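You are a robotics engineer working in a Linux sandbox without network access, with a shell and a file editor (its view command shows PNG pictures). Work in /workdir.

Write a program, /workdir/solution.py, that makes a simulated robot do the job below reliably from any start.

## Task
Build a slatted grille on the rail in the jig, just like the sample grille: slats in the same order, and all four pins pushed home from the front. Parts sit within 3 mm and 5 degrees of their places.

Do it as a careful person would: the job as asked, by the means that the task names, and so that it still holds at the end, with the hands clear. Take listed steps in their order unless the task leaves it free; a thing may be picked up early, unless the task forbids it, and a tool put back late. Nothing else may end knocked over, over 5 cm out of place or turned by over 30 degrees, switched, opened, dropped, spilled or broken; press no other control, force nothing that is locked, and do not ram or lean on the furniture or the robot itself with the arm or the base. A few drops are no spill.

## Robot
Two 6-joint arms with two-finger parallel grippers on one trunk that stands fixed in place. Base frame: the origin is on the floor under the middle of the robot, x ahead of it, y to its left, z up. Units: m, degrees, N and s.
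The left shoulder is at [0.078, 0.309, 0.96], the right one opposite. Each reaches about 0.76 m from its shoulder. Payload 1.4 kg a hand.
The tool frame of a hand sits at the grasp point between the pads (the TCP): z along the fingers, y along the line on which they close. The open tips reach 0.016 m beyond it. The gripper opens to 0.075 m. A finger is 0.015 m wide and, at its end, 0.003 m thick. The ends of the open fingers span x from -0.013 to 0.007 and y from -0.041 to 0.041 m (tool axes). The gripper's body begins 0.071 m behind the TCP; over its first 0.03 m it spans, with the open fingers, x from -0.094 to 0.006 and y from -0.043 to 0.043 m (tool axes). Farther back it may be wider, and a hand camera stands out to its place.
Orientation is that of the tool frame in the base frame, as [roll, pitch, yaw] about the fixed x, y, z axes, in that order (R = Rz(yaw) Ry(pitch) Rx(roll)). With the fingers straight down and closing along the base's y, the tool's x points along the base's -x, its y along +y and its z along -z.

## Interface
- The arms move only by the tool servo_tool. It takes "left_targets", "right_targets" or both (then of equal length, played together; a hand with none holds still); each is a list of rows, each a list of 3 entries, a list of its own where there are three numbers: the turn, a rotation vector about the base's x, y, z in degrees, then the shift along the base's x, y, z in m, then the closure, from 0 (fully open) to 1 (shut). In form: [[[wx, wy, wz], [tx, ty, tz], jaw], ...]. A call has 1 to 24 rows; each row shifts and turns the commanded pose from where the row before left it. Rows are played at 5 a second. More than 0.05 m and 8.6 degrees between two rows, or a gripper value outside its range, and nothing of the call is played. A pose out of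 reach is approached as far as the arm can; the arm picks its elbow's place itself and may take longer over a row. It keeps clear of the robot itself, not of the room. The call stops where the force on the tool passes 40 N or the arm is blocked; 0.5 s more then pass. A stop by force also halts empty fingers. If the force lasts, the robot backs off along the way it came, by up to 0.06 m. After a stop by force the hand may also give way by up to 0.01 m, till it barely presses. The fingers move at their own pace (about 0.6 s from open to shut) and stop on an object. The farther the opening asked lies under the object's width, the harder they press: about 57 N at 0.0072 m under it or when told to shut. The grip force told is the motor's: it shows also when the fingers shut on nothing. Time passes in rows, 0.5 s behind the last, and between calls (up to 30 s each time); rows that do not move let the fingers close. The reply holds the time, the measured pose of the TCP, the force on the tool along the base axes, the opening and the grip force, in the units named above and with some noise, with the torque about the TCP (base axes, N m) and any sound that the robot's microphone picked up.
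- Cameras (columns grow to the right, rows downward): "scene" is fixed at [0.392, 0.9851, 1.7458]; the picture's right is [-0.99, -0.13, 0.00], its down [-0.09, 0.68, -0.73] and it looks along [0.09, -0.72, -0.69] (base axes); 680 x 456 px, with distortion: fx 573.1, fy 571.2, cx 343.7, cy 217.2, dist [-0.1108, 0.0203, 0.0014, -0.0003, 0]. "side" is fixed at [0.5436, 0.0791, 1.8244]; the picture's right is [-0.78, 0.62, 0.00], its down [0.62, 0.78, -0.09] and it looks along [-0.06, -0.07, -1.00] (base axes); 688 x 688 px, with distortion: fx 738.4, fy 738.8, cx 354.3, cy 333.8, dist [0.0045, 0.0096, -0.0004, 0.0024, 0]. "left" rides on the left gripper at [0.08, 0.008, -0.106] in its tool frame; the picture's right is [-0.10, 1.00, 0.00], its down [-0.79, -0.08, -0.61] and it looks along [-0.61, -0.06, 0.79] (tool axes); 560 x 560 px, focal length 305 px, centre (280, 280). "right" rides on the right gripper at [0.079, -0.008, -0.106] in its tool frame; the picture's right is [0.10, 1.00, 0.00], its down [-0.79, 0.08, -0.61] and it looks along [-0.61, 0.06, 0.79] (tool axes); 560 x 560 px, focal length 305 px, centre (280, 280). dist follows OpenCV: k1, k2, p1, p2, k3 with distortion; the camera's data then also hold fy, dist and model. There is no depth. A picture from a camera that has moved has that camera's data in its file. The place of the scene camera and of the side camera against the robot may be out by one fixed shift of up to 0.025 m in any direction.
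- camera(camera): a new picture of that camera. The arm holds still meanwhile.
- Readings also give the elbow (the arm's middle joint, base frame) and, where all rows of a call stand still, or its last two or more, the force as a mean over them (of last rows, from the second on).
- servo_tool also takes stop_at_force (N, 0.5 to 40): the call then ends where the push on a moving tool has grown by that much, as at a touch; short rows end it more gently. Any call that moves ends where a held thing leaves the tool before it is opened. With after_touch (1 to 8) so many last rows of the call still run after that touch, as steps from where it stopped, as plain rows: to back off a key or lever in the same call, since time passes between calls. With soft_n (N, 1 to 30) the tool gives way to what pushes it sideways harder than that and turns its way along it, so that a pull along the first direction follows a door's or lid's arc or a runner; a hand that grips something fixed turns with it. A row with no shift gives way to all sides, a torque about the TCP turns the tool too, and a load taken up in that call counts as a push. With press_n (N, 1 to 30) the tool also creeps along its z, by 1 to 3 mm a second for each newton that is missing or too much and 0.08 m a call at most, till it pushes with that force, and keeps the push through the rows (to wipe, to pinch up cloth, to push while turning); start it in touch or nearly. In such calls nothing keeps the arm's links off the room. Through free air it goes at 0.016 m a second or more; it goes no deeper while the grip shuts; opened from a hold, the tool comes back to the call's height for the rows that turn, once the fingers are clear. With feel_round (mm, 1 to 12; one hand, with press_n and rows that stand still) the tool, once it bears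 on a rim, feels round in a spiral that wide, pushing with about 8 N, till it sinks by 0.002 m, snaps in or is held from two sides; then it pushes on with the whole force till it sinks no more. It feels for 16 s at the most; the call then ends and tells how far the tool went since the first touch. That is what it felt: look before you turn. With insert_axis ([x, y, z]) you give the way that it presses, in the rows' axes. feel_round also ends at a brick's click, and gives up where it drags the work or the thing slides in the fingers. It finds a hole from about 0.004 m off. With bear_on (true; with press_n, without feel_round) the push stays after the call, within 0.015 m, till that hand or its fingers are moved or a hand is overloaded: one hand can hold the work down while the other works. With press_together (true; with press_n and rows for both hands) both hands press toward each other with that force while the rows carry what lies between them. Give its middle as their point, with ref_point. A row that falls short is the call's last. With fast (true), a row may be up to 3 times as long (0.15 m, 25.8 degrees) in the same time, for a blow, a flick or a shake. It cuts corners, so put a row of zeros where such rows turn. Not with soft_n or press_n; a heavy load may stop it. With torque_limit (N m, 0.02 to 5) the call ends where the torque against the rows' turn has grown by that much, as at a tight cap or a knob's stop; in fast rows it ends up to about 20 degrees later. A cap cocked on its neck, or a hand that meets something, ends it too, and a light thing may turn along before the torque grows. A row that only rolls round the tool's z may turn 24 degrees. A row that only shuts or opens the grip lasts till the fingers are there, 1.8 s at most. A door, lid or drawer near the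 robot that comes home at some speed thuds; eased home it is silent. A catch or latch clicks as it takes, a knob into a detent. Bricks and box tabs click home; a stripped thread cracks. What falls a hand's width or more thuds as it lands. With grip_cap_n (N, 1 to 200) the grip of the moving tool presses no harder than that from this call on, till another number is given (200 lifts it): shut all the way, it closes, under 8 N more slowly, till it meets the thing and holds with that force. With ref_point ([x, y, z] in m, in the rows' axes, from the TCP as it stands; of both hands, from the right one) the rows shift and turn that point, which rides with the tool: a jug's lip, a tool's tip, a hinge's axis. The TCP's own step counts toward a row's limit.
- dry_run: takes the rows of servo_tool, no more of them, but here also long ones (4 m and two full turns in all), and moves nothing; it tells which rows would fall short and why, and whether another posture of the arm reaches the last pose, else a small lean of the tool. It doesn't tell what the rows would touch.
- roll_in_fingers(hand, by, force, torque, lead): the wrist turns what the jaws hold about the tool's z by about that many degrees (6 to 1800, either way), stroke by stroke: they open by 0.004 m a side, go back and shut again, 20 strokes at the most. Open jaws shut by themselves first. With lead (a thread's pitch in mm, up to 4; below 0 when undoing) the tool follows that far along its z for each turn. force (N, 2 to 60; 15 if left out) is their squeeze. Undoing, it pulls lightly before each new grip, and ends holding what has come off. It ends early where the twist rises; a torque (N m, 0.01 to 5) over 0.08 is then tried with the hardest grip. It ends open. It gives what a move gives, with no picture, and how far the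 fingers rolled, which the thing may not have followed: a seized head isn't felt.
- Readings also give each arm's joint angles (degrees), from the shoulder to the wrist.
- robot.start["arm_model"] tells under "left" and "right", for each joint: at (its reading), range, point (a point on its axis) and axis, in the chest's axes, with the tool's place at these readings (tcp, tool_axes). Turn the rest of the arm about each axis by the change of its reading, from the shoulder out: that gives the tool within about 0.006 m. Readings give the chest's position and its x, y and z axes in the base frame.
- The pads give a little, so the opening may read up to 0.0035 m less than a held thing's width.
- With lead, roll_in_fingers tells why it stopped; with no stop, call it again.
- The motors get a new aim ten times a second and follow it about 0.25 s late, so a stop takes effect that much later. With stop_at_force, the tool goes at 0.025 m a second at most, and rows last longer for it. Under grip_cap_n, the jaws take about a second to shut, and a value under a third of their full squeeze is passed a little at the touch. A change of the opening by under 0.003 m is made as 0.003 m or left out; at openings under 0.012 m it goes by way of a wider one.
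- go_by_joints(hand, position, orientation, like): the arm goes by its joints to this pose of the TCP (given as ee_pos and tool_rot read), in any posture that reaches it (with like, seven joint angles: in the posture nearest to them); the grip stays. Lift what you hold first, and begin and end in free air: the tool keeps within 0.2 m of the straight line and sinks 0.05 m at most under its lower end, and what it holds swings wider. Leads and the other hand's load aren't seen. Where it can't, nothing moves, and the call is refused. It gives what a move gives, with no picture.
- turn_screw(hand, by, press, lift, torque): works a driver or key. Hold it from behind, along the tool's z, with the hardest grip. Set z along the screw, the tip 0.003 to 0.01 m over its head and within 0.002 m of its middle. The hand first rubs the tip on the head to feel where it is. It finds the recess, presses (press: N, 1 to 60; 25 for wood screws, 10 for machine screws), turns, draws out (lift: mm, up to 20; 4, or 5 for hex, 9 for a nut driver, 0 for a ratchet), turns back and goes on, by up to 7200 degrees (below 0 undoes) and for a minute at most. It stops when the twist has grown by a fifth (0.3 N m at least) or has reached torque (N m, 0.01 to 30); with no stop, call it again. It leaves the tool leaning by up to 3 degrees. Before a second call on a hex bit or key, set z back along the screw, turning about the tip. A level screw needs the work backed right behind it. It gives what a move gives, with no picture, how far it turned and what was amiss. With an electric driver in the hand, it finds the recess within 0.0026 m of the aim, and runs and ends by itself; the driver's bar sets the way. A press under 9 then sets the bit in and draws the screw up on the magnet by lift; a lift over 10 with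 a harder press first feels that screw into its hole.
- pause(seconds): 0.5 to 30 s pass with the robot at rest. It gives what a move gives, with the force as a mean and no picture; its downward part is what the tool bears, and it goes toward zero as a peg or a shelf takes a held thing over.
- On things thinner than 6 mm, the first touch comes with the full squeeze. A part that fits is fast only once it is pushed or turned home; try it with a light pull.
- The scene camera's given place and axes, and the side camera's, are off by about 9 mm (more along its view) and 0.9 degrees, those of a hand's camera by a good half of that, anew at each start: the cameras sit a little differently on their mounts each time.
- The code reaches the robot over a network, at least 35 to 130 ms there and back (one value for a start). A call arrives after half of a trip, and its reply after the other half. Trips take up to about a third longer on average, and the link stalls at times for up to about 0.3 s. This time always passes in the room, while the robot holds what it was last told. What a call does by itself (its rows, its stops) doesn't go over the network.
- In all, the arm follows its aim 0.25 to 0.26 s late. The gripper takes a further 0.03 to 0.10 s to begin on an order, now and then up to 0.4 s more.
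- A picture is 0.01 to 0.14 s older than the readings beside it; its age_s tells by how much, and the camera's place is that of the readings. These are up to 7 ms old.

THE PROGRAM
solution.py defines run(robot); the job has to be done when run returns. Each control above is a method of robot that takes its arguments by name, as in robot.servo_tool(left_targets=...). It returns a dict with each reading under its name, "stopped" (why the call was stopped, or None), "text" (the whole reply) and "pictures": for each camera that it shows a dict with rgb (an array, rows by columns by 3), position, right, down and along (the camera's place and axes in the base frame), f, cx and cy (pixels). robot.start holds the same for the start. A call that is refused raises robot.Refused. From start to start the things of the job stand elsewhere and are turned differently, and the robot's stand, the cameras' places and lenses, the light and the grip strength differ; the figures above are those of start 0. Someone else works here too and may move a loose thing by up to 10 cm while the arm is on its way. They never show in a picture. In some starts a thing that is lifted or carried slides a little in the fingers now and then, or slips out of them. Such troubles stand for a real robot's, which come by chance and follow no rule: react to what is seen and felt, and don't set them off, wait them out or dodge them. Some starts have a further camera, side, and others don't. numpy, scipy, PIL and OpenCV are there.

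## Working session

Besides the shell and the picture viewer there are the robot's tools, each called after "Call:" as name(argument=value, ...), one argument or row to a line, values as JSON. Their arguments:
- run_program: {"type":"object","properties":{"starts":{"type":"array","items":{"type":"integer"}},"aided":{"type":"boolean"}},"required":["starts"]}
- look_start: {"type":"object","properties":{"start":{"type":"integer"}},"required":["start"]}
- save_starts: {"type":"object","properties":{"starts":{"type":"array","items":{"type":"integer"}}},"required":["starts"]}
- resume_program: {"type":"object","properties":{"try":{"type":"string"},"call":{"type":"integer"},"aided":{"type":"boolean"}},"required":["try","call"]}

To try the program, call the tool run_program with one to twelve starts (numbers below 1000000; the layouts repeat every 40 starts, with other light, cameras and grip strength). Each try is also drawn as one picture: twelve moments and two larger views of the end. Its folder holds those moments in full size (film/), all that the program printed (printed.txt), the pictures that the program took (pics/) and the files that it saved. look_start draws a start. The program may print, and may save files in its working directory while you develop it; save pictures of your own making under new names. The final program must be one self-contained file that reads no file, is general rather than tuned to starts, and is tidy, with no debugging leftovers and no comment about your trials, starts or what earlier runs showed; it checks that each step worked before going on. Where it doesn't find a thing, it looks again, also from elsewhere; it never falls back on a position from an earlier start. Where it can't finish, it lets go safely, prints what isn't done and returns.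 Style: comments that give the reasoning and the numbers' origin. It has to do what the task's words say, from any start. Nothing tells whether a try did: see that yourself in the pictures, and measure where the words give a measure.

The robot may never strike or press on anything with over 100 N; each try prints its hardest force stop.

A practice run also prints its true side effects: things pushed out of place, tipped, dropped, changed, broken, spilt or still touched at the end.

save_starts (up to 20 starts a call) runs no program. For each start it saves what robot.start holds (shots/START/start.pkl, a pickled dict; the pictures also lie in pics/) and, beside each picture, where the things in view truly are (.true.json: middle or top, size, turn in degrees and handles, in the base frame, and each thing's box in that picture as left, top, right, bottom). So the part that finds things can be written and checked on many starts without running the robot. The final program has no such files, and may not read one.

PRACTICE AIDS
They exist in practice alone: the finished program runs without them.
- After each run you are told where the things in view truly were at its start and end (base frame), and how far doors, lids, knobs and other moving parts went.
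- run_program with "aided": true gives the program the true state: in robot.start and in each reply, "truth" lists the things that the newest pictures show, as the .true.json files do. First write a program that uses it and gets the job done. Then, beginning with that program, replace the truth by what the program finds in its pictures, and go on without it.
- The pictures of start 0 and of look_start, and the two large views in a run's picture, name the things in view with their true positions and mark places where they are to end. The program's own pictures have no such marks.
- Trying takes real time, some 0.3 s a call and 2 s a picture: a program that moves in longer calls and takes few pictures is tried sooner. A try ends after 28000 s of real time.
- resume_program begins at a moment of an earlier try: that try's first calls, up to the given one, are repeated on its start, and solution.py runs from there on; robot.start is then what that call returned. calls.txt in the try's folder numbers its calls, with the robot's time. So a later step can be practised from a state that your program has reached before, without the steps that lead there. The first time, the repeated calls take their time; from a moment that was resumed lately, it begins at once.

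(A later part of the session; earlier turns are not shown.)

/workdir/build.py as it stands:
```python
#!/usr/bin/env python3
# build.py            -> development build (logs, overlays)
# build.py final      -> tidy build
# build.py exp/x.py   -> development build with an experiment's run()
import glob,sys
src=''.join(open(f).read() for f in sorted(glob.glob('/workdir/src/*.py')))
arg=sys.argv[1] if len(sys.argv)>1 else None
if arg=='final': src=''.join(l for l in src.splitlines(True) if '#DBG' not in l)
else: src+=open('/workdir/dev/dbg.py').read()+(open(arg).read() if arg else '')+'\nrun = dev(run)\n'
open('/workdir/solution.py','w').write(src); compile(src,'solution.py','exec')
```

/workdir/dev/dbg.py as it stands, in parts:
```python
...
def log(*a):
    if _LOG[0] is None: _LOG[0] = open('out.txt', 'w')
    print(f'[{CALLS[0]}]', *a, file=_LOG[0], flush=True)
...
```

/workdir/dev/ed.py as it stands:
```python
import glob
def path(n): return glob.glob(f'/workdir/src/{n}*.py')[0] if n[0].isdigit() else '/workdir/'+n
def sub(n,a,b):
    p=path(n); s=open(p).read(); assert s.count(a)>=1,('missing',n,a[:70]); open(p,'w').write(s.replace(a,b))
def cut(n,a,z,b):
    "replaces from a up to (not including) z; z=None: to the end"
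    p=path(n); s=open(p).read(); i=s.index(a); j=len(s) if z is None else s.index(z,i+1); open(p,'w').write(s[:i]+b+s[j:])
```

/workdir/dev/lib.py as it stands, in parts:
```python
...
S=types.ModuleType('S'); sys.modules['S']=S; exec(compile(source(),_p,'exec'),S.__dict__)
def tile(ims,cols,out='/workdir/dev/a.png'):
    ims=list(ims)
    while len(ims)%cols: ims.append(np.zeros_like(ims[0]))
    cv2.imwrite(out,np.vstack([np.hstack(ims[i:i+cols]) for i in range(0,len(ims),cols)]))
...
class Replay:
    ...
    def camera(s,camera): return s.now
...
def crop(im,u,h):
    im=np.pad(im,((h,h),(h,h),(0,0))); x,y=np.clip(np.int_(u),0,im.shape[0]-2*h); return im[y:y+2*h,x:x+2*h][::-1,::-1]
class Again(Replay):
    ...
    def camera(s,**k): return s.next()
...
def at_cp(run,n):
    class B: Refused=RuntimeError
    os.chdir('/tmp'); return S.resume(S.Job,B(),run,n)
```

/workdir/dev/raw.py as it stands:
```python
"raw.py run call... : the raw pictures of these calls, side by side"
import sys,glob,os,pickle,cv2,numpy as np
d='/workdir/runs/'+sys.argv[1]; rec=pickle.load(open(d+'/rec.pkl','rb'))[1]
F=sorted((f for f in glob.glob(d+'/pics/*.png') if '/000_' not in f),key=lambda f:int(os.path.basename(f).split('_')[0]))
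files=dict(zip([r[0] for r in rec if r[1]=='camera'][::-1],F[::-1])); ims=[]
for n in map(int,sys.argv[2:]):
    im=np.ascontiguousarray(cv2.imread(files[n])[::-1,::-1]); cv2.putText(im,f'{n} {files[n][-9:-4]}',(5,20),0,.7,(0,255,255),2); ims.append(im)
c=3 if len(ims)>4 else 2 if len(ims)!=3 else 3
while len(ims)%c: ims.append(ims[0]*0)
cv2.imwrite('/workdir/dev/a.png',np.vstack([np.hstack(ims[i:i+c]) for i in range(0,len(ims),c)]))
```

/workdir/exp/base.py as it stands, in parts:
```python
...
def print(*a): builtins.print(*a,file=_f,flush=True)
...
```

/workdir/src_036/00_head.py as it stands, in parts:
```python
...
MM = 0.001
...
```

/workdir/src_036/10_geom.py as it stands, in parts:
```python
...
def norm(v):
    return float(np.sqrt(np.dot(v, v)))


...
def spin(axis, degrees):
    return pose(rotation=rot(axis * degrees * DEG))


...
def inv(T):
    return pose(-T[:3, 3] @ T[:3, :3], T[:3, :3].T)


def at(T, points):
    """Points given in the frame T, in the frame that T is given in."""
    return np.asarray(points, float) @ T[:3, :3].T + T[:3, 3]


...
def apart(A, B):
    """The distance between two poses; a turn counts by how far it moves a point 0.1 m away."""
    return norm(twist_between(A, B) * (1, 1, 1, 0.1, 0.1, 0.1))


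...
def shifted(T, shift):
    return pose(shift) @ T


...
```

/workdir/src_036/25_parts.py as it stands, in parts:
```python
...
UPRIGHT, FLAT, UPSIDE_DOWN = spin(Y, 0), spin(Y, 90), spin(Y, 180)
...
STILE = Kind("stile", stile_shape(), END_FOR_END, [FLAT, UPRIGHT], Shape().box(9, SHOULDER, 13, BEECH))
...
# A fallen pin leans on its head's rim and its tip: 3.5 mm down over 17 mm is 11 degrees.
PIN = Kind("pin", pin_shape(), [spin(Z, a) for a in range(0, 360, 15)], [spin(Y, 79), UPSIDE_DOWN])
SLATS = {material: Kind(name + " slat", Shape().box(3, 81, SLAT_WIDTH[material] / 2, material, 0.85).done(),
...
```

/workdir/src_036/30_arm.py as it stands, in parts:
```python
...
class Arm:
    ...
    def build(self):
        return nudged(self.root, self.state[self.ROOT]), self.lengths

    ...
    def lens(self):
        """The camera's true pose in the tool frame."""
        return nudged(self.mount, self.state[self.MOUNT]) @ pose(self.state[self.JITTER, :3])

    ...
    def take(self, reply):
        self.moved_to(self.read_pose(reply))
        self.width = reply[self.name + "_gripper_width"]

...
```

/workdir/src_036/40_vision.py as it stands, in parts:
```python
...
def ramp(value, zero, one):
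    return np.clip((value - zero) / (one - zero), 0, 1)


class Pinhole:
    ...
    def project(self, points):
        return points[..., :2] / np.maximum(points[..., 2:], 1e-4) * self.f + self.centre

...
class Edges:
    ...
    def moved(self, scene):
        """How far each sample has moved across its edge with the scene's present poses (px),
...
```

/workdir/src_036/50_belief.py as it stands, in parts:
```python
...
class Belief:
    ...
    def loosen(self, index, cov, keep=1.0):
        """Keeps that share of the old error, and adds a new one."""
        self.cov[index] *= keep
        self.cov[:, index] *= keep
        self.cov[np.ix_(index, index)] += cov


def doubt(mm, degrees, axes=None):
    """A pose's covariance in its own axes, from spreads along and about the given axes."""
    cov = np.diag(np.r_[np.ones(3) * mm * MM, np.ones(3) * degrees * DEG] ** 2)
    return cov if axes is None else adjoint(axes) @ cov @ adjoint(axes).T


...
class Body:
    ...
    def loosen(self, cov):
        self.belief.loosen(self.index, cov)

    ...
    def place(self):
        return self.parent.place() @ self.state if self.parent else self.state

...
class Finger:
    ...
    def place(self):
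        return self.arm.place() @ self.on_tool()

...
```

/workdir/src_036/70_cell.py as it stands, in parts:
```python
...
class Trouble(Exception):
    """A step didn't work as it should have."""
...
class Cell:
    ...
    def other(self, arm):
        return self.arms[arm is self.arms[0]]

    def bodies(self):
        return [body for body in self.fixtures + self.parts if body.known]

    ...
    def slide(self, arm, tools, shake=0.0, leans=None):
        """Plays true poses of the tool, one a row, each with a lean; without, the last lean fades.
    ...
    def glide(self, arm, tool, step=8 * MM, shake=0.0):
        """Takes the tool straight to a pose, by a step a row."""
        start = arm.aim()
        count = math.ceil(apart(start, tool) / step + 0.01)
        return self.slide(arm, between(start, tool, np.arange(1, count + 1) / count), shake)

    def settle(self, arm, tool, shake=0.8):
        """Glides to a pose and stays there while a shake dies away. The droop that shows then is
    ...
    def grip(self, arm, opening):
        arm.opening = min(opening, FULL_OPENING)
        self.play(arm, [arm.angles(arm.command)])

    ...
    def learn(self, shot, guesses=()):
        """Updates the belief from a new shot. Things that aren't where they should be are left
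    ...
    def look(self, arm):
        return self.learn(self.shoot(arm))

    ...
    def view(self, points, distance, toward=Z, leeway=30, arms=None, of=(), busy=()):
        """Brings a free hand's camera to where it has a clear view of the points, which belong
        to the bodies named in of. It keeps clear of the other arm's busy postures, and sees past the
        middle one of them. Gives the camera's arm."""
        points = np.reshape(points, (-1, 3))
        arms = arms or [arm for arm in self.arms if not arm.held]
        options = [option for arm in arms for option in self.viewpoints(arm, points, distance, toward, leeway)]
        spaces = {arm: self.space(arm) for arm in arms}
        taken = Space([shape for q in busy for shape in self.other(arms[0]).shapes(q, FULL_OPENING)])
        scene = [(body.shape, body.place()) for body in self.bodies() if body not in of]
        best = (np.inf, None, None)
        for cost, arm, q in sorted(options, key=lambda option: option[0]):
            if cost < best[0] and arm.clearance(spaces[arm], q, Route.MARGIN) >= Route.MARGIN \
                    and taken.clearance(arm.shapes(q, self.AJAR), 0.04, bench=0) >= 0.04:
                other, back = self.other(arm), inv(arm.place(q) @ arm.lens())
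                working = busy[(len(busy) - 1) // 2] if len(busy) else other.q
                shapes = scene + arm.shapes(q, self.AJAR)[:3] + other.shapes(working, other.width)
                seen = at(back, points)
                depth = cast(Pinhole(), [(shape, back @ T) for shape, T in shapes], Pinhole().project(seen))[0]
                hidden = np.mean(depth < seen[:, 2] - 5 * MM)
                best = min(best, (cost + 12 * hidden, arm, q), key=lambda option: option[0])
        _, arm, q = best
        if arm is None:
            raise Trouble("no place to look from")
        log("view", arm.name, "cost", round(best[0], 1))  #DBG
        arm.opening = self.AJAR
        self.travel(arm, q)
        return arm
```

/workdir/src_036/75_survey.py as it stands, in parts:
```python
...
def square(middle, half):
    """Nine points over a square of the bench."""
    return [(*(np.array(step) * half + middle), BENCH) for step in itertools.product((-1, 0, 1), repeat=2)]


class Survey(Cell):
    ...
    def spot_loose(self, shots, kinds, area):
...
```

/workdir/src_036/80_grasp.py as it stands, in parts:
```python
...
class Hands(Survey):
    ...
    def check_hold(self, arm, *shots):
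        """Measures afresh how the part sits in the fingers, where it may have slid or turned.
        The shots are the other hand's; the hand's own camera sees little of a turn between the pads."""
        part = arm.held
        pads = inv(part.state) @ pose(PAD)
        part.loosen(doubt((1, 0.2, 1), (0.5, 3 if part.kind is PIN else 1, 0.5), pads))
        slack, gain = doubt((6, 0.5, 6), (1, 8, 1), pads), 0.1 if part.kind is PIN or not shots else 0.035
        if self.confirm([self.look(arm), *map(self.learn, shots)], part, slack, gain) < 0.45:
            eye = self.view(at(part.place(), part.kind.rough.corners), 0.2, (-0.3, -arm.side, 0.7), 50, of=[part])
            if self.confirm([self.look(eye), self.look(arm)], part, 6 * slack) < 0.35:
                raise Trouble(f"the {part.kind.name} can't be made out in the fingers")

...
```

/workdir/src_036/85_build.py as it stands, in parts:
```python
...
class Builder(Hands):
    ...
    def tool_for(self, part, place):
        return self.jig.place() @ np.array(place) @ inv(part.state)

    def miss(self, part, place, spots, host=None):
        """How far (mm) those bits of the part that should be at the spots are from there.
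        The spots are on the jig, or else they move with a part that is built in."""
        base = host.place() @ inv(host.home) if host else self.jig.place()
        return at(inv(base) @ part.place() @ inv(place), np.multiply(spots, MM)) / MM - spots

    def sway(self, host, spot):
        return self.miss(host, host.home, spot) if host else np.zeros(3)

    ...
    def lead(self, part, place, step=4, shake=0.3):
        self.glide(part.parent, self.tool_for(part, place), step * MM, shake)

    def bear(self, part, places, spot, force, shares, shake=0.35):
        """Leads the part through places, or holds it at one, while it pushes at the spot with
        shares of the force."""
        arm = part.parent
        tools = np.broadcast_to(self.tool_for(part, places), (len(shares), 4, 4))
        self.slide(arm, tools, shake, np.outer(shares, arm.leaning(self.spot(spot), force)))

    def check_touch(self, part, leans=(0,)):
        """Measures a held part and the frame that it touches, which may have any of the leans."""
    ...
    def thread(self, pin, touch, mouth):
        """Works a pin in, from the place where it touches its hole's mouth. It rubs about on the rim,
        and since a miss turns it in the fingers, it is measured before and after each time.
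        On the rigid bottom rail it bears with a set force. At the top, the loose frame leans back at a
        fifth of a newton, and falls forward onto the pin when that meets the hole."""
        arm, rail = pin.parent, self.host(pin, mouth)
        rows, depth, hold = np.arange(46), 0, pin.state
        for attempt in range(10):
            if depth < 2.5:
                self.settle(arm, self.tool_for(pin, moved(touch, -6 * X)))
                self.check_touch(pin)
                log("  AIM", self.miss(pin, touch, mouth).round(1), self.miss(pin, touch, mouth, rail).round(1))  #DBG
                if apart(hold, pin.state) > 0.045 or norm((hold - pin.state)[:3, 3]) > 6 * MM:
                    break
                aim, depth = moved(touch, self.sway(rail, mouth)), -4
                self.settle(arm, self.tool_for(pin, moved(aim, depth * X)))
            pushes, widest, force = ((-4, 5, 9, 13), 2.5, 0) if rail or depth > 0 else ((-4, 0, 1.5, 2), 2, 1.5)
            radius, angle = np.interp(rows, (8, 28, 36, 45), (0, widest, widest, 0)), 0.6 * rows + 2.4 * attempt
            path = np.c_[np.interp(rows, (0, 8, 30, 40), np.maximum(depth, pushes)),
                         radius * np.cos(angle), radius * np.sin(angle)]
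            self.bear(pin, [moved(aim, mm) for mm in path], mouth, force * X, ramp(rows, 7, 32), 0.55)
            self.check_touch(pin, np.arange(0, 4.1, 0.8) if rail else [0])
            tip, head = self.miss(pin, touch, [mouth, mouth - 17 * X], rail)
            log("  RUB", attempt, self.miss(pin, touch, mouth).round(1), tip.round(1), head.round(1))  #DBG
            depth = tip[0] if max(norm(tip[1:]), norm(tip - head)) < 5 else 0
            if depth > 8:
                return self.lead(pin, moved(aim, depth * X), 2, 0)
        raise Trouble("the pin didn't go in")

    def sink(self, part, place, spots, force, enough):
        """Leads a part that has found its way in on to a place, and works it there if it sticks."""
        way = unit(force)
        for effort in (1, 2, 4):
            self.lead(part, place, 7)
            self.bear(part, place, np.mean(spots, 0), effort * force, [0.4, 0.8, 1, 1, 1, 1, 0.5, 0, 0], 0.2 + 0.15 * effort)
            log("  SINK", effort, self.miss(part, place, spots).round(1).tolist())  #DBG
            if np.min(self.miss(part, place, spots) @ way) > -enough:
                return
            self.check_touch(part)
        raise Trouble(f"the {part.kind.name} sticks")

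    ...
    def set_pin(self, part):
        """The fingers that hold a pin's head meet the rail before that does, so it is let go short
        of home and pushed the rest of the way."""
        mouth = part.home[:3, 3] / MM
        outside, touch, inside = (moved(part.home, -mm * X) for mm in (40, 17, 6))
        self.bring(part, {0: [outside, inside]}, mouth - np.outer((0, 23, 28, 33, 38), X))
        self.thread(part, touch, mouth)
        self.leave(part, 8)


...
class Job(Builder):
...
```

```bash
cd /workdir && f(){ awk -F'[][]' -v a=$2 -v b=$3 '$2>=a && $2<=b' runs/$1/out.txt | sed -E 's/ (besl|whsl|wasl|tora|st|ra|pibl|sagr):[0-9.]+//g; s/cam \[[^]]*\]//' | grep -v settle | cut -c1-110; }; f 036_start247 779 797; grep "RUB" runs/034_start209/out.txt | sed -n 3,11p;  grep "RUB" runs/034_start211/out.txt | sed -n 4,15p;  ./py dev/raw.py 036_start247 783 784 788 789
```

```text
[779]  mv l 12 t=1567 err [-1.2  0.7 -3.7] J [  -2   58   51 -113   -8   27] F [0.0, 0.8, -1.0] w 11.5 56.7  
[780]  mv l 9 t=1570 err [-1.7  1.4 -3.6] J [   2   42   77 -129  -11   20] F [-0.8, 0.7, 1.9] w 11.5 56.8  
[781]  mv l 9 t=1572 err [-1.6  0.8 -4.9] J [  4  72  25 -55 -27  10] F [-0.9, 0.8, -0.4] w 11.5 57.6  
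[782]  mv l 9 t=1575 err [-1.   0.  -3.1] J [  1  49  41 -98 -25   7] F [1.2, -0.6, -0.3] w 11.5 57.4  
[784]  pic l  F:0.98 F:0.97 ji:0.92 pi:0.95 pi:1.00
[784]  pic r  F:0.98 F:1.00 ji:0.85 pi:0.86
[784]   AIM [-6.7 -1.1  1.8] [-6.7 -1.1  1.8]
[785]  mv l 9 t=1579 err [-1.5  0.8 -3.7] J [  2  45  37 -60 -20  12] F [-1.3, 1.5, 0.3] w 11.5 56.7  
[786]  mv l 24 t=1584 err [-3.6  1.8 -9.6] J [  30  114   24  -10 -109    4] F [3.6, -1.7, -3.3] w 11.5 57.2  
[787]  mv l 22 t=1589 err [-4.3  1.2 -8.4] J [  9  88  37 -11 -91  22] F [0.7, -0.9, -1.9] w 11.5 56.9  
[789]  pic l  F:0.97 F:0.99 ji:0.92 pi:0.94 pi:1.00
[789]  pic r  F:0.96 F:1.00 ji:0.85
[789]   RUB 0 [ 4.6 -0.8  2.2] [ 4.6 -0.8  2.2] [ 4.6 -0.6  1.9]
[790]  mv l 24 t=1596 err [-1.5  2.1 -4.4] J [ 28  43  21  -3 -51  21] F [0.3, 1.2, -0.7] w 11.5 57.1  
[791]  mv l 22 t=1601 err [-5.3  0.6 -2.8] J [-33 -17  53  43 -19  38] F [-1.1, 0.5, 1.8] w 11.5 57.1  
[793]  pic l  F:0.95 F:0.98 ji:0.92 pi:0.96 pi:0.96
[793]  pic r  F:0.95 F:1.00 ji:0.87
[793]   RUB 1 [ 7.6 -0.9  1.8] [ 7.6 -0.9  1.8] [ 7.6 -0.8  1.6]
[794]  mv l 24 t=1608 err [-0.1 -0.4 -4.7] J [  28   81   19 -102  -93   31] F [3.1, -1.9, -2.1] w 11.5 56.8  
[795]  mv l 22 t=1613 err [-5.  -0.3 -2.8] J [-33  -9  50  24 -29  12] F [-3.1, 0.0, 2.0] w 11.5 57.0  
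[797]  pic l  F:0.97 F:0.99 ji:0.96 pi:0.99 pi:1.00
[797]  pic r  F:0.95 F:0.98 ji:0.90
[797]   RUB 2 [ 7.9 -1.3  0.9] [ 7.9 -1.3  0.9] [ 7.9 -1.1  1.3]
[826]   RUB 0 [-2.5  1.7 -2.7] [-2.5  1.7 -2.7] [-2.5  1.5 -2.6]
[834]   RUB 1 [-4.2  0.8 -7.2] [-4.2  0.8 -7.2] [-4.1  0.8 -6.2]
[845]   RUB 2 [ 2.7  1.1 -1.3] [ 2.7  1.1 -1.3] [ 2.7  1.2 -0.7]
[849]   RUB 3 [ 7.3  0.5 -1.5] [ 7.3  0.5 -1.5] [ 7.3  0.7 -1.4]
[853]   RUB 4 [ 6.9  1.  -1.5] [ 6.9  1.  -1.5] [ 6.9  1.2 -1.3]
[857]   RUB 5 [ 6.5  0.9 -1.5] [ 6.5  0.9 -1.5] [ 6.5  1.1 -1.3]
[861]   RUB 6 [ 6.6  0.9 -1.9] [ 6.6  0.9 -1.9] [ 6.6  1.1 -1.4]
[865]   RUB 7 [ 5.9  0.7 -1.5] [ 5.9  0.7 -1.5] [ 5.9  0.8 -1.5]
[869]   RUB 8 [ 8.8  0.6 -1.4] [ 8.8  0.6 -1.4] [ 8.8  0.7 -1.2]
[811]   RUB 0 [-3.6 -2.8 -1.6] [-3.6 -2.8 -1.6] [-3.6 -2.6 -1.7]
[819]   RUB 1 [-4.  -1.9 -3.7] [-4.  -1.9 -3.7] [-4.  -1.8 -3.8]
[828]   RUB 2 [-4.  -3.2 -3.1] [-4.  -3.2 -3.1] [-4.  -3.  -2.9]
[836]   RUB 3 [-3.9 -3.6 -2.4] [-3.9 -3.6 -2.4] [-3.9 -3.4 -2.4]
[844]   RUB 4 [-3.9 -3.2 -1.2] [-3.9 -3.2 -1.2] [-3.9 -3.1 -1. ]
[853]   RUB 5 [-3.9 -1.7 -3.6] [-3.9 -1.7 -3.6] [-3.9 -1.6 -3.6]
[861]   RUB 6 [-3.9 -3.6 -2.6] [-3.9 -3.6 -2.6] [-3.9 -3.3 -2.4]
[869]   RUB 7 [-4.  -2.3 -3.6] [-4.  -2.3 -3.6] [-4.  -2.1 -3.5]
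[878]   RUB 8 [-3.8 -3.3 -1.5] [-3.8 -3.3 -1.5] [-3.8 -3.1 -1.4]
[886]   RUB 9 [-3.6 -3.5 -2. ] [-3.6 -3.5 -2. ] [-3.6 -3.3 -2. ]
[902]   RUB 0 [ 5.5 -2.1  0.3] [ 5.5 -2.1  0.3] [ 5.5 -2.1  0.1]
[906]   RUB 1 [ 9.5 -2.1 -0.1] [ 9.5 -2.1 -0.1] [ 9.5 -2.   0.2]
```

View /workdir/dev/a.png

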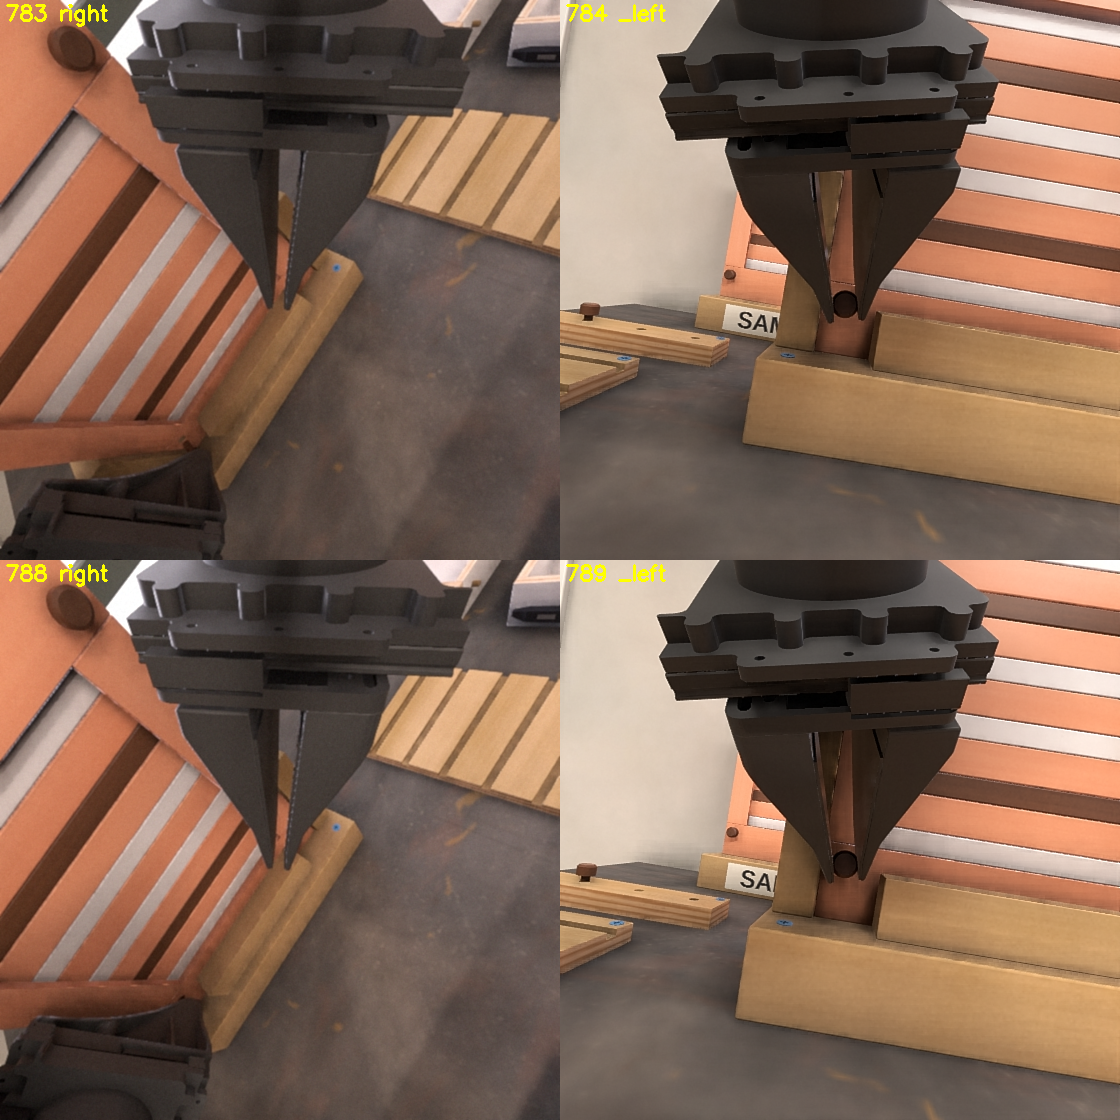

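```bash
cd /workdir && sed -n '/def find_parts/,$p' src/75_survey.py; grep -n "def " src/75_survey.py src/55_find.py
```

```text
    def find_parts(self):
        """Takes stock, from scratch, of the parts that are neither built in nor held."""
        for part in self.parts:
            part.known = part.built or any(arm.held is part for arm in self.arms)
        for rack in self.racks:
            rack.shape = RACK.shape
        kinds = list(dict.fromkeys(part.kind for part in self.parts))
        for fixture in self.racks + [self.block]:
            grid = np.array(list(itertools.product((-0.85, -0.3, 0.3, 0.85), (-1.3, 0, 1.3), [1.7])))
            shots = [self.look(self.view(at(fixture.place(), grid * fixture.kind.half), 0.24, way, 15, of=[fixture]))
                     for way in ((-0.7, 0.35, 1), (-0.5, -0.35, 1))]
            if fixture in self.racks:
                fixture.shape = BARE_RACK
            self.spot_seated(shots, kinds, [fixture])
        self.search(kinds, self.jig.place()[:2, 3] - (0.12, 0))

    def find_again(self, part):
        """Looks for a part from where it was last. If that fails, it may have been taken for another."""
        near = np.clip(part.place()[:2, 3], self.patch[0] + 0.1, self.patch[1] - 0.1)
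        self.search([part.kind], near, 0.4 if part.kind is STILE else 0.3)  # a stile may still stand up
        if self.missing(part.kind):
            self.find_parts()

    def search(self, kinds, near, distance=0.3):
        """Goes over the bench square by square, from near a point outward, till no part of these
        kinds is missing. Two views of a square tell a thing's height, and so a slat from a stile.
        Two more also show what leans on something."""
        low, high = self.patch
        middles = [low + (high - low) * (x, y) for x in (0.25, 0.72) for y in (0.2, 0.5, 0.8)]
        others = [(middle, []) for middle in sorted(middles, key=lambda middle: norm(middle - near))]
        ways = (-0.6, 0.4, 1), (-0.3, -0.4, 1), (0.1, 0.2, 1), (-0.9, -0.1, 1)
        for middle, shots in [(near, [])] * 2 + others * 2:
            if any(map(self.missing, kinds)):
                shots += [self.look(self.view(square(middle, 0.12), distance, way, 18, of=self.bodies()))
                          for way in ways[len(shots):][:2]]
                self.spot_seated(shots, kinds, self.fixtures)
                self.spot_loose(shots, kinds, np.clip([middle - 0.25, middle + 0.25], low - 0.05, high + 0.05))

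    def seats(self, kind):
        """Where a fixture holds this kind of part: the fixture, the pose and its play."""
        if kind is PIN:
            return [(self.block, pose(np.array([0, y, 21]) * MM), doubt((0.5, 0.5, 1), (2, 2, 0))) for y in SOCKETS]
        if kind in SLATS.values():
            height = kind.rests[1][2, 3] + 8 * MM
            return [(rack, pose((x * MM, 0, height)), doubt((0.7, 8, 0.3), (0.2, 4, 0.4)))
                    for rack in self.racks for x in SLOTS]
        return []

    def spot_seated(self, shots, kinds, fixtures):
        scan = Scan([self.freeze(shot) for shot in shots])
        options = []
        for kind in filter(self.missing, kinds):
            for fixture, seat, play in self.seats(kind):
                slides = np.outer(np.linspace(-3, 3, 17) * np.sqrt(play[1, 1]), Y)
                T = fixture.place() @ seat @ poses(slides, np.zeros(3))
                rough = scan.outlined(kind.shape, T, 3 * MM) - np.abs(slides[:, 1])
                if fixture in fixtures and rough.max() > 0.2 and self.vacant(kind, T[8], fixture):
                    options += [(kind, T[i], play, fixture) for i in {8, rough.argmax()}]
        self.accept(scan, options, 0.5)

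    def spot_loose(self, shots, kinds, area):
        scan = Scan([self.freeze(shot) for shot in shots])
        options = []
        for kind in filter(self.missing, kinds):
            # The outline doesn't tell where a stile's groove or the rail's mortises are.
            rolls = [UPRIGHT] + [UPSIDE_DOWN, FLAT, inv(FLAT)] * (kind in (STILE, RAIL))
            for rough, T in scan.on_bench(kind, area, 4):
                options += [(kind, T @ roll, doubt((4, 4, 0.4), (0.4, 0.4, 3), level(T @ roll)), None)
                            for roll in rolls[:2] if rough > 0.35]
            for rough, T in scan.aslant(kind, area, 3) if len(shots) > 2 and kind is not PIN else ():
                options += [(kind, T @ roll, doubt((2, 6, 2), (1.5, 10, 1.5)), None) for roll in rolls if rough > 0.35]
        self.accept(scan, options, 0.7)

    def vacant(self, kind, T, parent):
        others = [body for body in self.bodies() if body is not parent]
        gap = Space([(body.shape, body.place()) for body in others]).clearance([(kind.shape, T)], 0, bench=0)
        return gap > -1.5 * MM and not any(
            solid.distance(np.zeros((1, 3)), inv(body.place()) @ T) < MM
            for body in others for solid in body.shape.solids)

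    def accept(self, scan, options, enough):
        """Takes the options that fit best, as long as their places are vacant."""
        fitted = []
        for kind, T, play, parent in options:
            T, agreement, weakest = polish(scan.shots, kind, T, play)
            material = kind.shape.solids[0].material
            score = agreement if parent is self.block else (agreement + weakest) / 2
            shade = scan.shade(kind, T)
            score -= 0.3 * ramp(shade, *{BEECH: (-0.3, -0.8), WHITE: (-0.6, -1.0), WALNUT: (-0.6, 0)}[material])
            fitted.append((score, kind, T, play, parent))
            if score > enough - .15: log("  opt", kind.name, np.round([score, agreement, weakest, shade], 2), T[:3, 3].round(3))  #DBG
        for score, kind, T, play, parent in sorted(fitted, key=lambda entry: -entry[0]):
            if score > enough and self.missing(kind) and self.vacant(kind, T, parent):
                log("part", kind.name, round(score, 2), T[:3, 3].round(3))  #DBG
                self.missing(kind)[0].put(T, play, parent)
src/75_survey.py:7:def square(middle, half):
src/75_survey.py:15:    def find_fixtures(self):
src/75_survey.py:42:    def spot_fixtures(self, shot):
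src/75_survey.py:62:    def fence_in(self):
src/75_survey.py:76:    def read_sample(self):
src/75_survey.py:91:    def missing(self, kind):
src/75_survey.py:94:    def find_parts(self):
src/75_survey.py:110:    def find_again(self, part):
src/75_survey.py:117:    def search(self, kinds, near, distance=0.3):
src/75_survey.py:132:    def seats(self, kind):
src/75_survey.py:142:    def spot_seated(self, shots, kinds, fixtures):
src/75_survey.py:154:    def spot_loose(self, shots, kinds, area):
src/75_survey.py:167:    def vacant(self, kind, T, parent):
src/75_survey.py:174:    def accept(self, scan, options, enough):
src/55_find.py:7:def carried(T, points):
src/55_find.py:18:    def __init__(self, shots):
src/55_find.py:25:    def colours(self, number, T, points, material):
src/55_find.py:34:    def filled(self, shape, T):
src/55_find.py:42:    def shown(self, shape, T):
src/55_find.py:46:    def shade(self, kind, T):
src/55_find.py:55:    def outlined(self, shape, T, gap):
src/55_find.py:73:    def ground(self, spots):
src/55_find.py:81:    def on_bench(self, kind, area, most):
src/55_find.py:106:    def aslant(self, kind, area, most):
src/55_find.py:134:    def by_screws(self, kind, most):
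src/55_find.py:150:    def best(self, shape, tries, gap):
src/55_find.py:154:    def climb(self, shape, T, step, turn):
src/55_find.py:162:def colour_at(shot, points):
src/55_find.py:173:def read_slats(shot, T):
src/55_find.py:186:    def bands(order):
```

```bash
cd /workdir && cat > /tmp/e.py <<'E'
from ed import *
cut('85','        rows, depth, hold = np.arange(46), 0, pin.state','    def sink(','''        rows, depth, hold, offset = np.arange(46), 0, pin.state, np.zeros(3)
        for attempt in range(12):
            if depth < 2.5:
                self.settle(arm, self.tool_for(pin, moved(touch, -6 * X)))
                self.check_touch(pin)
                log("  AIM", self.miss(pin, touch, mouth).round(1), self.miss(pin, touch, mouth, rail).round(1))  #DBG
                if apart(hold, pin.state) > 0.045 or norm((hold - pin.state)[:3, 3]) > 6 * MM:
                    break
                aim, depth = moved(touch, self.sway(rail, mouth) + offset), -4
                self.settle(arm, self.tool_for(pin, moved(aim, depth * X)))
            pushes, widest, force = ((-4, 5, 9, 13), 2.5, 0) if rail or depth > 0 else ((-4, 0, 1.5, 2), 2, 1.5)
            radius, angle = np.interp(rows, (8, 28, 36, 45), (0, widest, widest, 0)), 0.6 * rows + 2.4 * attempt
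            path = np.c_[np.interp(rows, (0, 8, 30, 40), np.maximum(depth, pushes)),
                         radius * np.cos(angle), radius * np.sin(angle)]
            self.bear(pin, [moved(aim, mm) for mm in path], mouth, force * X, ramp(rows, 7, 32), 0.55)
            self.check_touch(pin, np.arange(0, 4.1, 0.8) if rail else [0])
            tip, head = self.miss(pin, touch, [mouth, mouth - 17 * X], rail)
            log("  RUB", attempt, self.miss(pin, touch, mouth).round(1), tip.round(1), head.round(1))  #DBG
            before, depth = depth, tip[0] if max(norm(tip[1:]), norm(tip - head)) < 5 else 0
            stalled = before > 0 and depth < before + 1.5
            # At the bottom a finger may meet the jig's post first; past the rail's front wall, a pin stays.
            if depth > (5.5 if stalled and not rail else 8):
                return self.lead(pin, moved(aim, depth * X), 2, 0)
            if stalled or depth < 2.5:
                depth, offset = 0, np.clip(offset - 0.5 * tip * (0, 1, 1), -3, 3)
        raise Trouble("the pin didn't go in")

''')
sub('85','mouth - np.outer((0, 23, 28, 33, 38), X))','mouth - np.outer((0, 4, 8, 25, 35), X))')
sub('70','''                other, back = self.other(arm), inv(arm.place(q) @ arm.lens())
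                working = busy[(len(busy) - 1) // 2] if len(busy) else other.q
                shapes = scene + arm.shapes(q, self.AJAR)[:3] + other.shapes(working, other.width)
                seen = at(back, points)
''','''                other, back = self.other(arm), inv(arm.place(q) @ arm.lens())
                shapes = scene + arm.shapes(q, self.AJAR)[:3] + [
                    shape for posture in (other.q, *busy[1:2]) for shape in other.shapes(posture, other.width)]
                seen = at(back, points)
''')
sub('70','''It keeps clear of the other arm's busy postures, and sees past the
        middle one of them. Gives''','''It keeps clear of the other arm's busy postures, and sees past the
        first two of them. Gives''')
sub('80','''        part.loosen(doubt((1, 0.2, 1), (0.5, 3 if part.kind is PIN else 1, 0.5), pads))
''','''        creep, turn = (0.4, 3) if part.kind is PIN else (1, 1)
        part.loosen(doubt((creep, 0.2, creep), (0.5, turn, 0.5), pads))
''')
sub('25','[spin(Y, 79), UPSIDE_DOWN])','[spin(Y, 79), UPRIGHT, UPSIDE_DOWN])')
sub('75','''near, 0.4 if part.kind is STILE else 0.3)  # a stile may still stand up''','''near, {STILE: 0.4, PIN: 0.2}.get(part.kind, 0.3))  # a stile may still stand up''')
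sub('75','''                shots += [self.look(self.view(square(middle, 0.12), distance, way, 18, of=self.bodies()))
''','''                corners = square(middle, min(0.12, 0.4 * distance))
                shots += [self.look(self.view(corners, distance, way, 18, of=self.bodies()))
''')
E
PYTHONPATH=dev:/tmp:. python3 /tmp/e.py; ./build.py; ./rg 036_start247 841 860 60 | grep "pic\|opt"; cat dev/p206.py | head -12; grep -n "def resume" -A14 dev/dbg.py
```

```text
[841] pic l cam [0.1 0. 0.2 0. 0. 0. ] ji:0.97 st:0.98 besl:
[851] pic l cam [-0.4 -1.2 -0.8 0.1 -0.1 0.3] ji:0.97 st:0.9
[853] pic l cam [-0.1 -1.2 -1. 0.2 -0.1 0.1] ji:0.96 st:0.88
[855] pic l cam [-0. -1.4 -0.6 0.1 -0. 0.1] ji:0.98 st:0.78 
[857] pic l cam [ 0.1 -0.4 0.1 0.2 0.1 -0.1] ji:0.96 st:0.98
[859] pic l cam [ 0.9 -0.7 0. 0.1 0.1 -0.1] ji:0.92 st:0.97 
from lib import *
c=at_cp('034_start206',80); p=[b for b in c.parts if b.kind is S.STILE and not b.built][0]
print((S.inv(c.jig.place())@p.place()).round(3))
skews=[(0,y,z) for y in range(-20,21,10) for z in range(-30,31,15)]
for arm in c.arms:
    pk=c.picks(p,arm,S.passing_grasps(p.kind),skews,12); print(arm.name,[(round(k[0],1),S.mmdeg(S.twist_between(np.eye(4),k[2].tool)).tolist()) for k in pk][:4],len(pk))
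import time,itertools
for gap,rest in ((16,S.UPRIGHT),(0,S.UPRIGHT),(0,S.FLAT)):
    h=(13,9)[rest is S.FLAT]; w=(9,13)[rest is S.FLAT]
    p.put(c.jig.place()@S.moved(rest,(-40-gap-w,-10,h)),S.doubt(0,0))
    for arm in c.arms:
        t=time.time()
41:def resume(cls, robot, run, n):
42-    robot.start = pickle.load(open(f'/workdir/runs/{run}/rec.pkl', 'rb'))[0]; c = cls(robot)
43-    st, c.belief.cov, extra = pickle.load(open(f'/workdir/runs/{run}/cp{n}.pkl', 'rb')); M = c.belief.members
44-    for m, d in zip(M, st): vars(m).update({k: (None if v is None else M[v]) if k in ('parent', 'held') else v for k, v in d.items()})
45-    for a in c.arms: a.opening = float(a.opening)
46-    vars(c).update(extra); CALLS[0] = n
47-    for r in c.racks: r.shape = BARE_RACK
48-    c.fence_in(); return c
49-def dev(main):
50-    def run(robot):
51-        robot = Counted(robot)
52-        try: main(robot)
53-        except Exception: log(traceback.format_exc()); print(traceback.format_exc()[-120:])
54-        log('real', round(time.time() - _T0), 'cpu', round(time.process_time()), 'MB', __import__('resource').getrusage(0).ru_maxrss // 1000, 'began', time.strftime('%H:%M', time.gmtime(_T0)))
55-        pickle.dump((robot.start, robot.rec), open('rec.pkl', 'wb'))
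```

```bash
cd /workdir && cat > dev/t.py <<'E'
from lib import *
c=at_cp('036_start247',979); R=Replay('036_start247'); c.robot=R
c.take=lambda r:[a.take(r) for a in c.arms]
S.log=lambda *a:print(*a) if 'opt' in a[0] or 'part' in a[0] else None
shots=[c.learn(s) for s in R.shots(c,846,853)]
near=c.jig.place()[:2,3]-(0.1,0)
c.spot_loose(shots,[S.PIN],np.array([near-.25,near+.25]))
p=np.array([[0.359,0.065,0.753]])
tile([cv2.resize(crop(np.asarray(s.raw,np.uint8)[:,:,::-1],s.project(S.at(S.inv(s.place()),p))[0],60),None,fx=3,fy=3) for s in shots],2)
E
./py dev/t.py
```

```text
(no output)
```

View /workdir/dev/a.png

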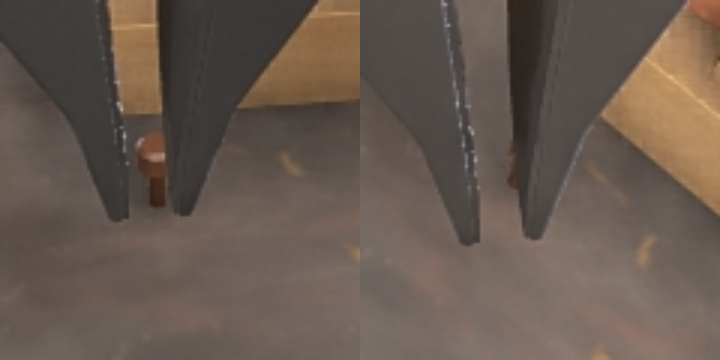

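```bash
cd /workdir && sed -n 7,10p src/75_survey.py; sed -i 's/846,853/846,857/' dev/t.py; ./py dev/t.py; sed -n 81,105p src/55_find.py
```

```text
def square(middle, half):
    """Nine points over a square of the bench."""
    return [(*(np.array(step) * half + middle), BENCH) for step in itertools.product((-1, 0, 1), repeat=2)]

  opt pin [ 0.8   0.95  0.64 -0.61] [0.36  0.071 0.757]
  opt pin [ 0.8   0.95  0.64 -0.61] [0.36  0.071 0.757]
  opt pin [ 0.84  0.96  0.78 -0.53] [0.36  0.071 0.757]
part pin 0.84 [0.36  0.071 0.757]
    def on_bench(self, kind, area, most):
        """The likeliest poses of a thing that lies level in an area ((x, y) low and high), best first."""
        shape = kind.rough
        size = np.sort(np.ptp(shape.corners, axis=0))
        step = np.clip(size[1] / 3, 4 * MM, 12 * MM)
        turn = min(2.5 * step / size[2], 0.5)
        spots = np.mgrid[area[0][0]:area[1][0]:step, area[0][1]:area[1][1]:step].reshape(2, -1).T
        spots = poses(self.ground(np.c_[spots, np.full(len(spots), BENCH)]), np.zeros(3))
        found = []
        for rest in kind.rests:
            first = shape.solids[0]
            middle = at(rest, first.corners.mean(0))[None] * Z
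            suit = [np.prod(self.colours(n, spots, middle, first.material), 0) for n in range(len(self.shots))]
            likely = spots[np.argsort(-np.sum(suit, 0)[:, 0])[:min(np.sum(np.max(suit, 0) > 0.3), 2000)]]
            T = (likely[:, None] @ poses(np.zeros(3), np.outer(np.arange(0, 2 * np.pi, turn), Z)) @ rest)
            T = T.reshape(-1, 4, 4)
            T = T[np.argsort(-np.hstack([self.filled(shape, batch) for batch in np.array_split(T, 8)]))[:12000]]
            score = np.hstack([self.outlined(shape, batch, step) for batch in np.array_split(T, 8)])
            for _ in range(most):
                if score.max(initial=0) > 0.2:
                    best = T[score.argmax()]
                    score[np.linalg.norm(T[:, :3, 3] - best[:3, 3], axis=1) < size[2] / 5] = 0
                    found.append(self.climb(shape, best, step, turn))
        return sorted(found, key=lambda entry: -entry[0])[:most]
```

```bash
cd /workdir && cat > exp/pop.py <<'E'

class Over(Exception): pass
class Pop(Job):
    def state(self, tag):
        t = self.last.get('truth') or []
        st = [k for k in t if 'stile' in k['name']]; sl = [k for k in t if 'slat' in k['name'] and k['centre'][2] > 0.8]
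        log('ST', tag, [(k['centre'], k['yaw'], k.get('tilt')) for k in st + sl])
        if any(abs(k['centre'][2] - 0.909) > 0.012 or 12 < (k.get('tilt') or 0) < 168 for k in st):
            print('POP', tag); raise Over
    def leave(self, part, spare):
        if part.kind is STILE: return Job.leave(self, part, spare)
        inner = self.robot.servo_tool
        def servo(**k):
            self.last = inner(**k); return self.last
        self.robot.servo_tool = servo
        arm = part.parent; base = arm.aim(); self.robot.camera(camera='scene')
        log('TOOL', arm.name, (inv(self.jig.place()) @ arm.place())[:3].round(3).tolist())
        for i in range(55):
            shake = 0.3 * (i >= 15)
            arm.held = None
            self.grip(arm, 12 * MM + spare * MM); self.state(f'{i} open')
            self.glide(arm, shifted(arm.aim(), Z * max(0, (arm.place() - arm.aim())[2, 3] + MM)), MM, shake); self.state(f'{i} lift')
            now = arm.aim(); self.slide(arm, [moved(now, -X * k) for k in (1, 2, 3, 2, 1, 0)], shake); self.state(f'{i} pull')
            self.grip(arm, 0)
            self.slide(arm, [moved(base, Y * self.random.normal())] * 4, 0.35); self.state(f'{i} shut')
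            if arm.width < 0.009: print('slat gone', i); break
        raise Over
def main(robot):
    try: Pop(robot).build()
    except Over: pass
run = main
E
./build.py exp/pop.py; grep -n "class Counted" -A12 dev/dbg.py
```

```text
26:class Counted:
27-    def __init__(s, robot): s.robot = robot; s.start = robot.start; s.Refused = robot.Refused; s.rec = []
28-    def __getattr__(s, name):
29-        def call(**k):
30-            CALLS[0] += 1; r = getattr(s.robot, name)(**k)
31-            s.rec.append((CALLS[0], name, k, {a: ({n: {x: y for x, y in p.items() if x != 'rgb'} for n, p in b.items()} if a == 'pictures' else b) for a, b in r.items()}))
32-            if r.get('truth'): s.truth = r['truth']
33-            return r
34-        return call
35-def checkpoint(c, tag):
36-    "what resume() needs; the parents are kept as numbers"
37-    M = c.belief.members; num = lambda m: None if m is None else M.index(m)
38-    st = [{k: (num(v) if k in ('parent', 'held') else v) for k, v in vars(m).items() if k not in ('belief', 'kind', 'shape')} for m in M]
```

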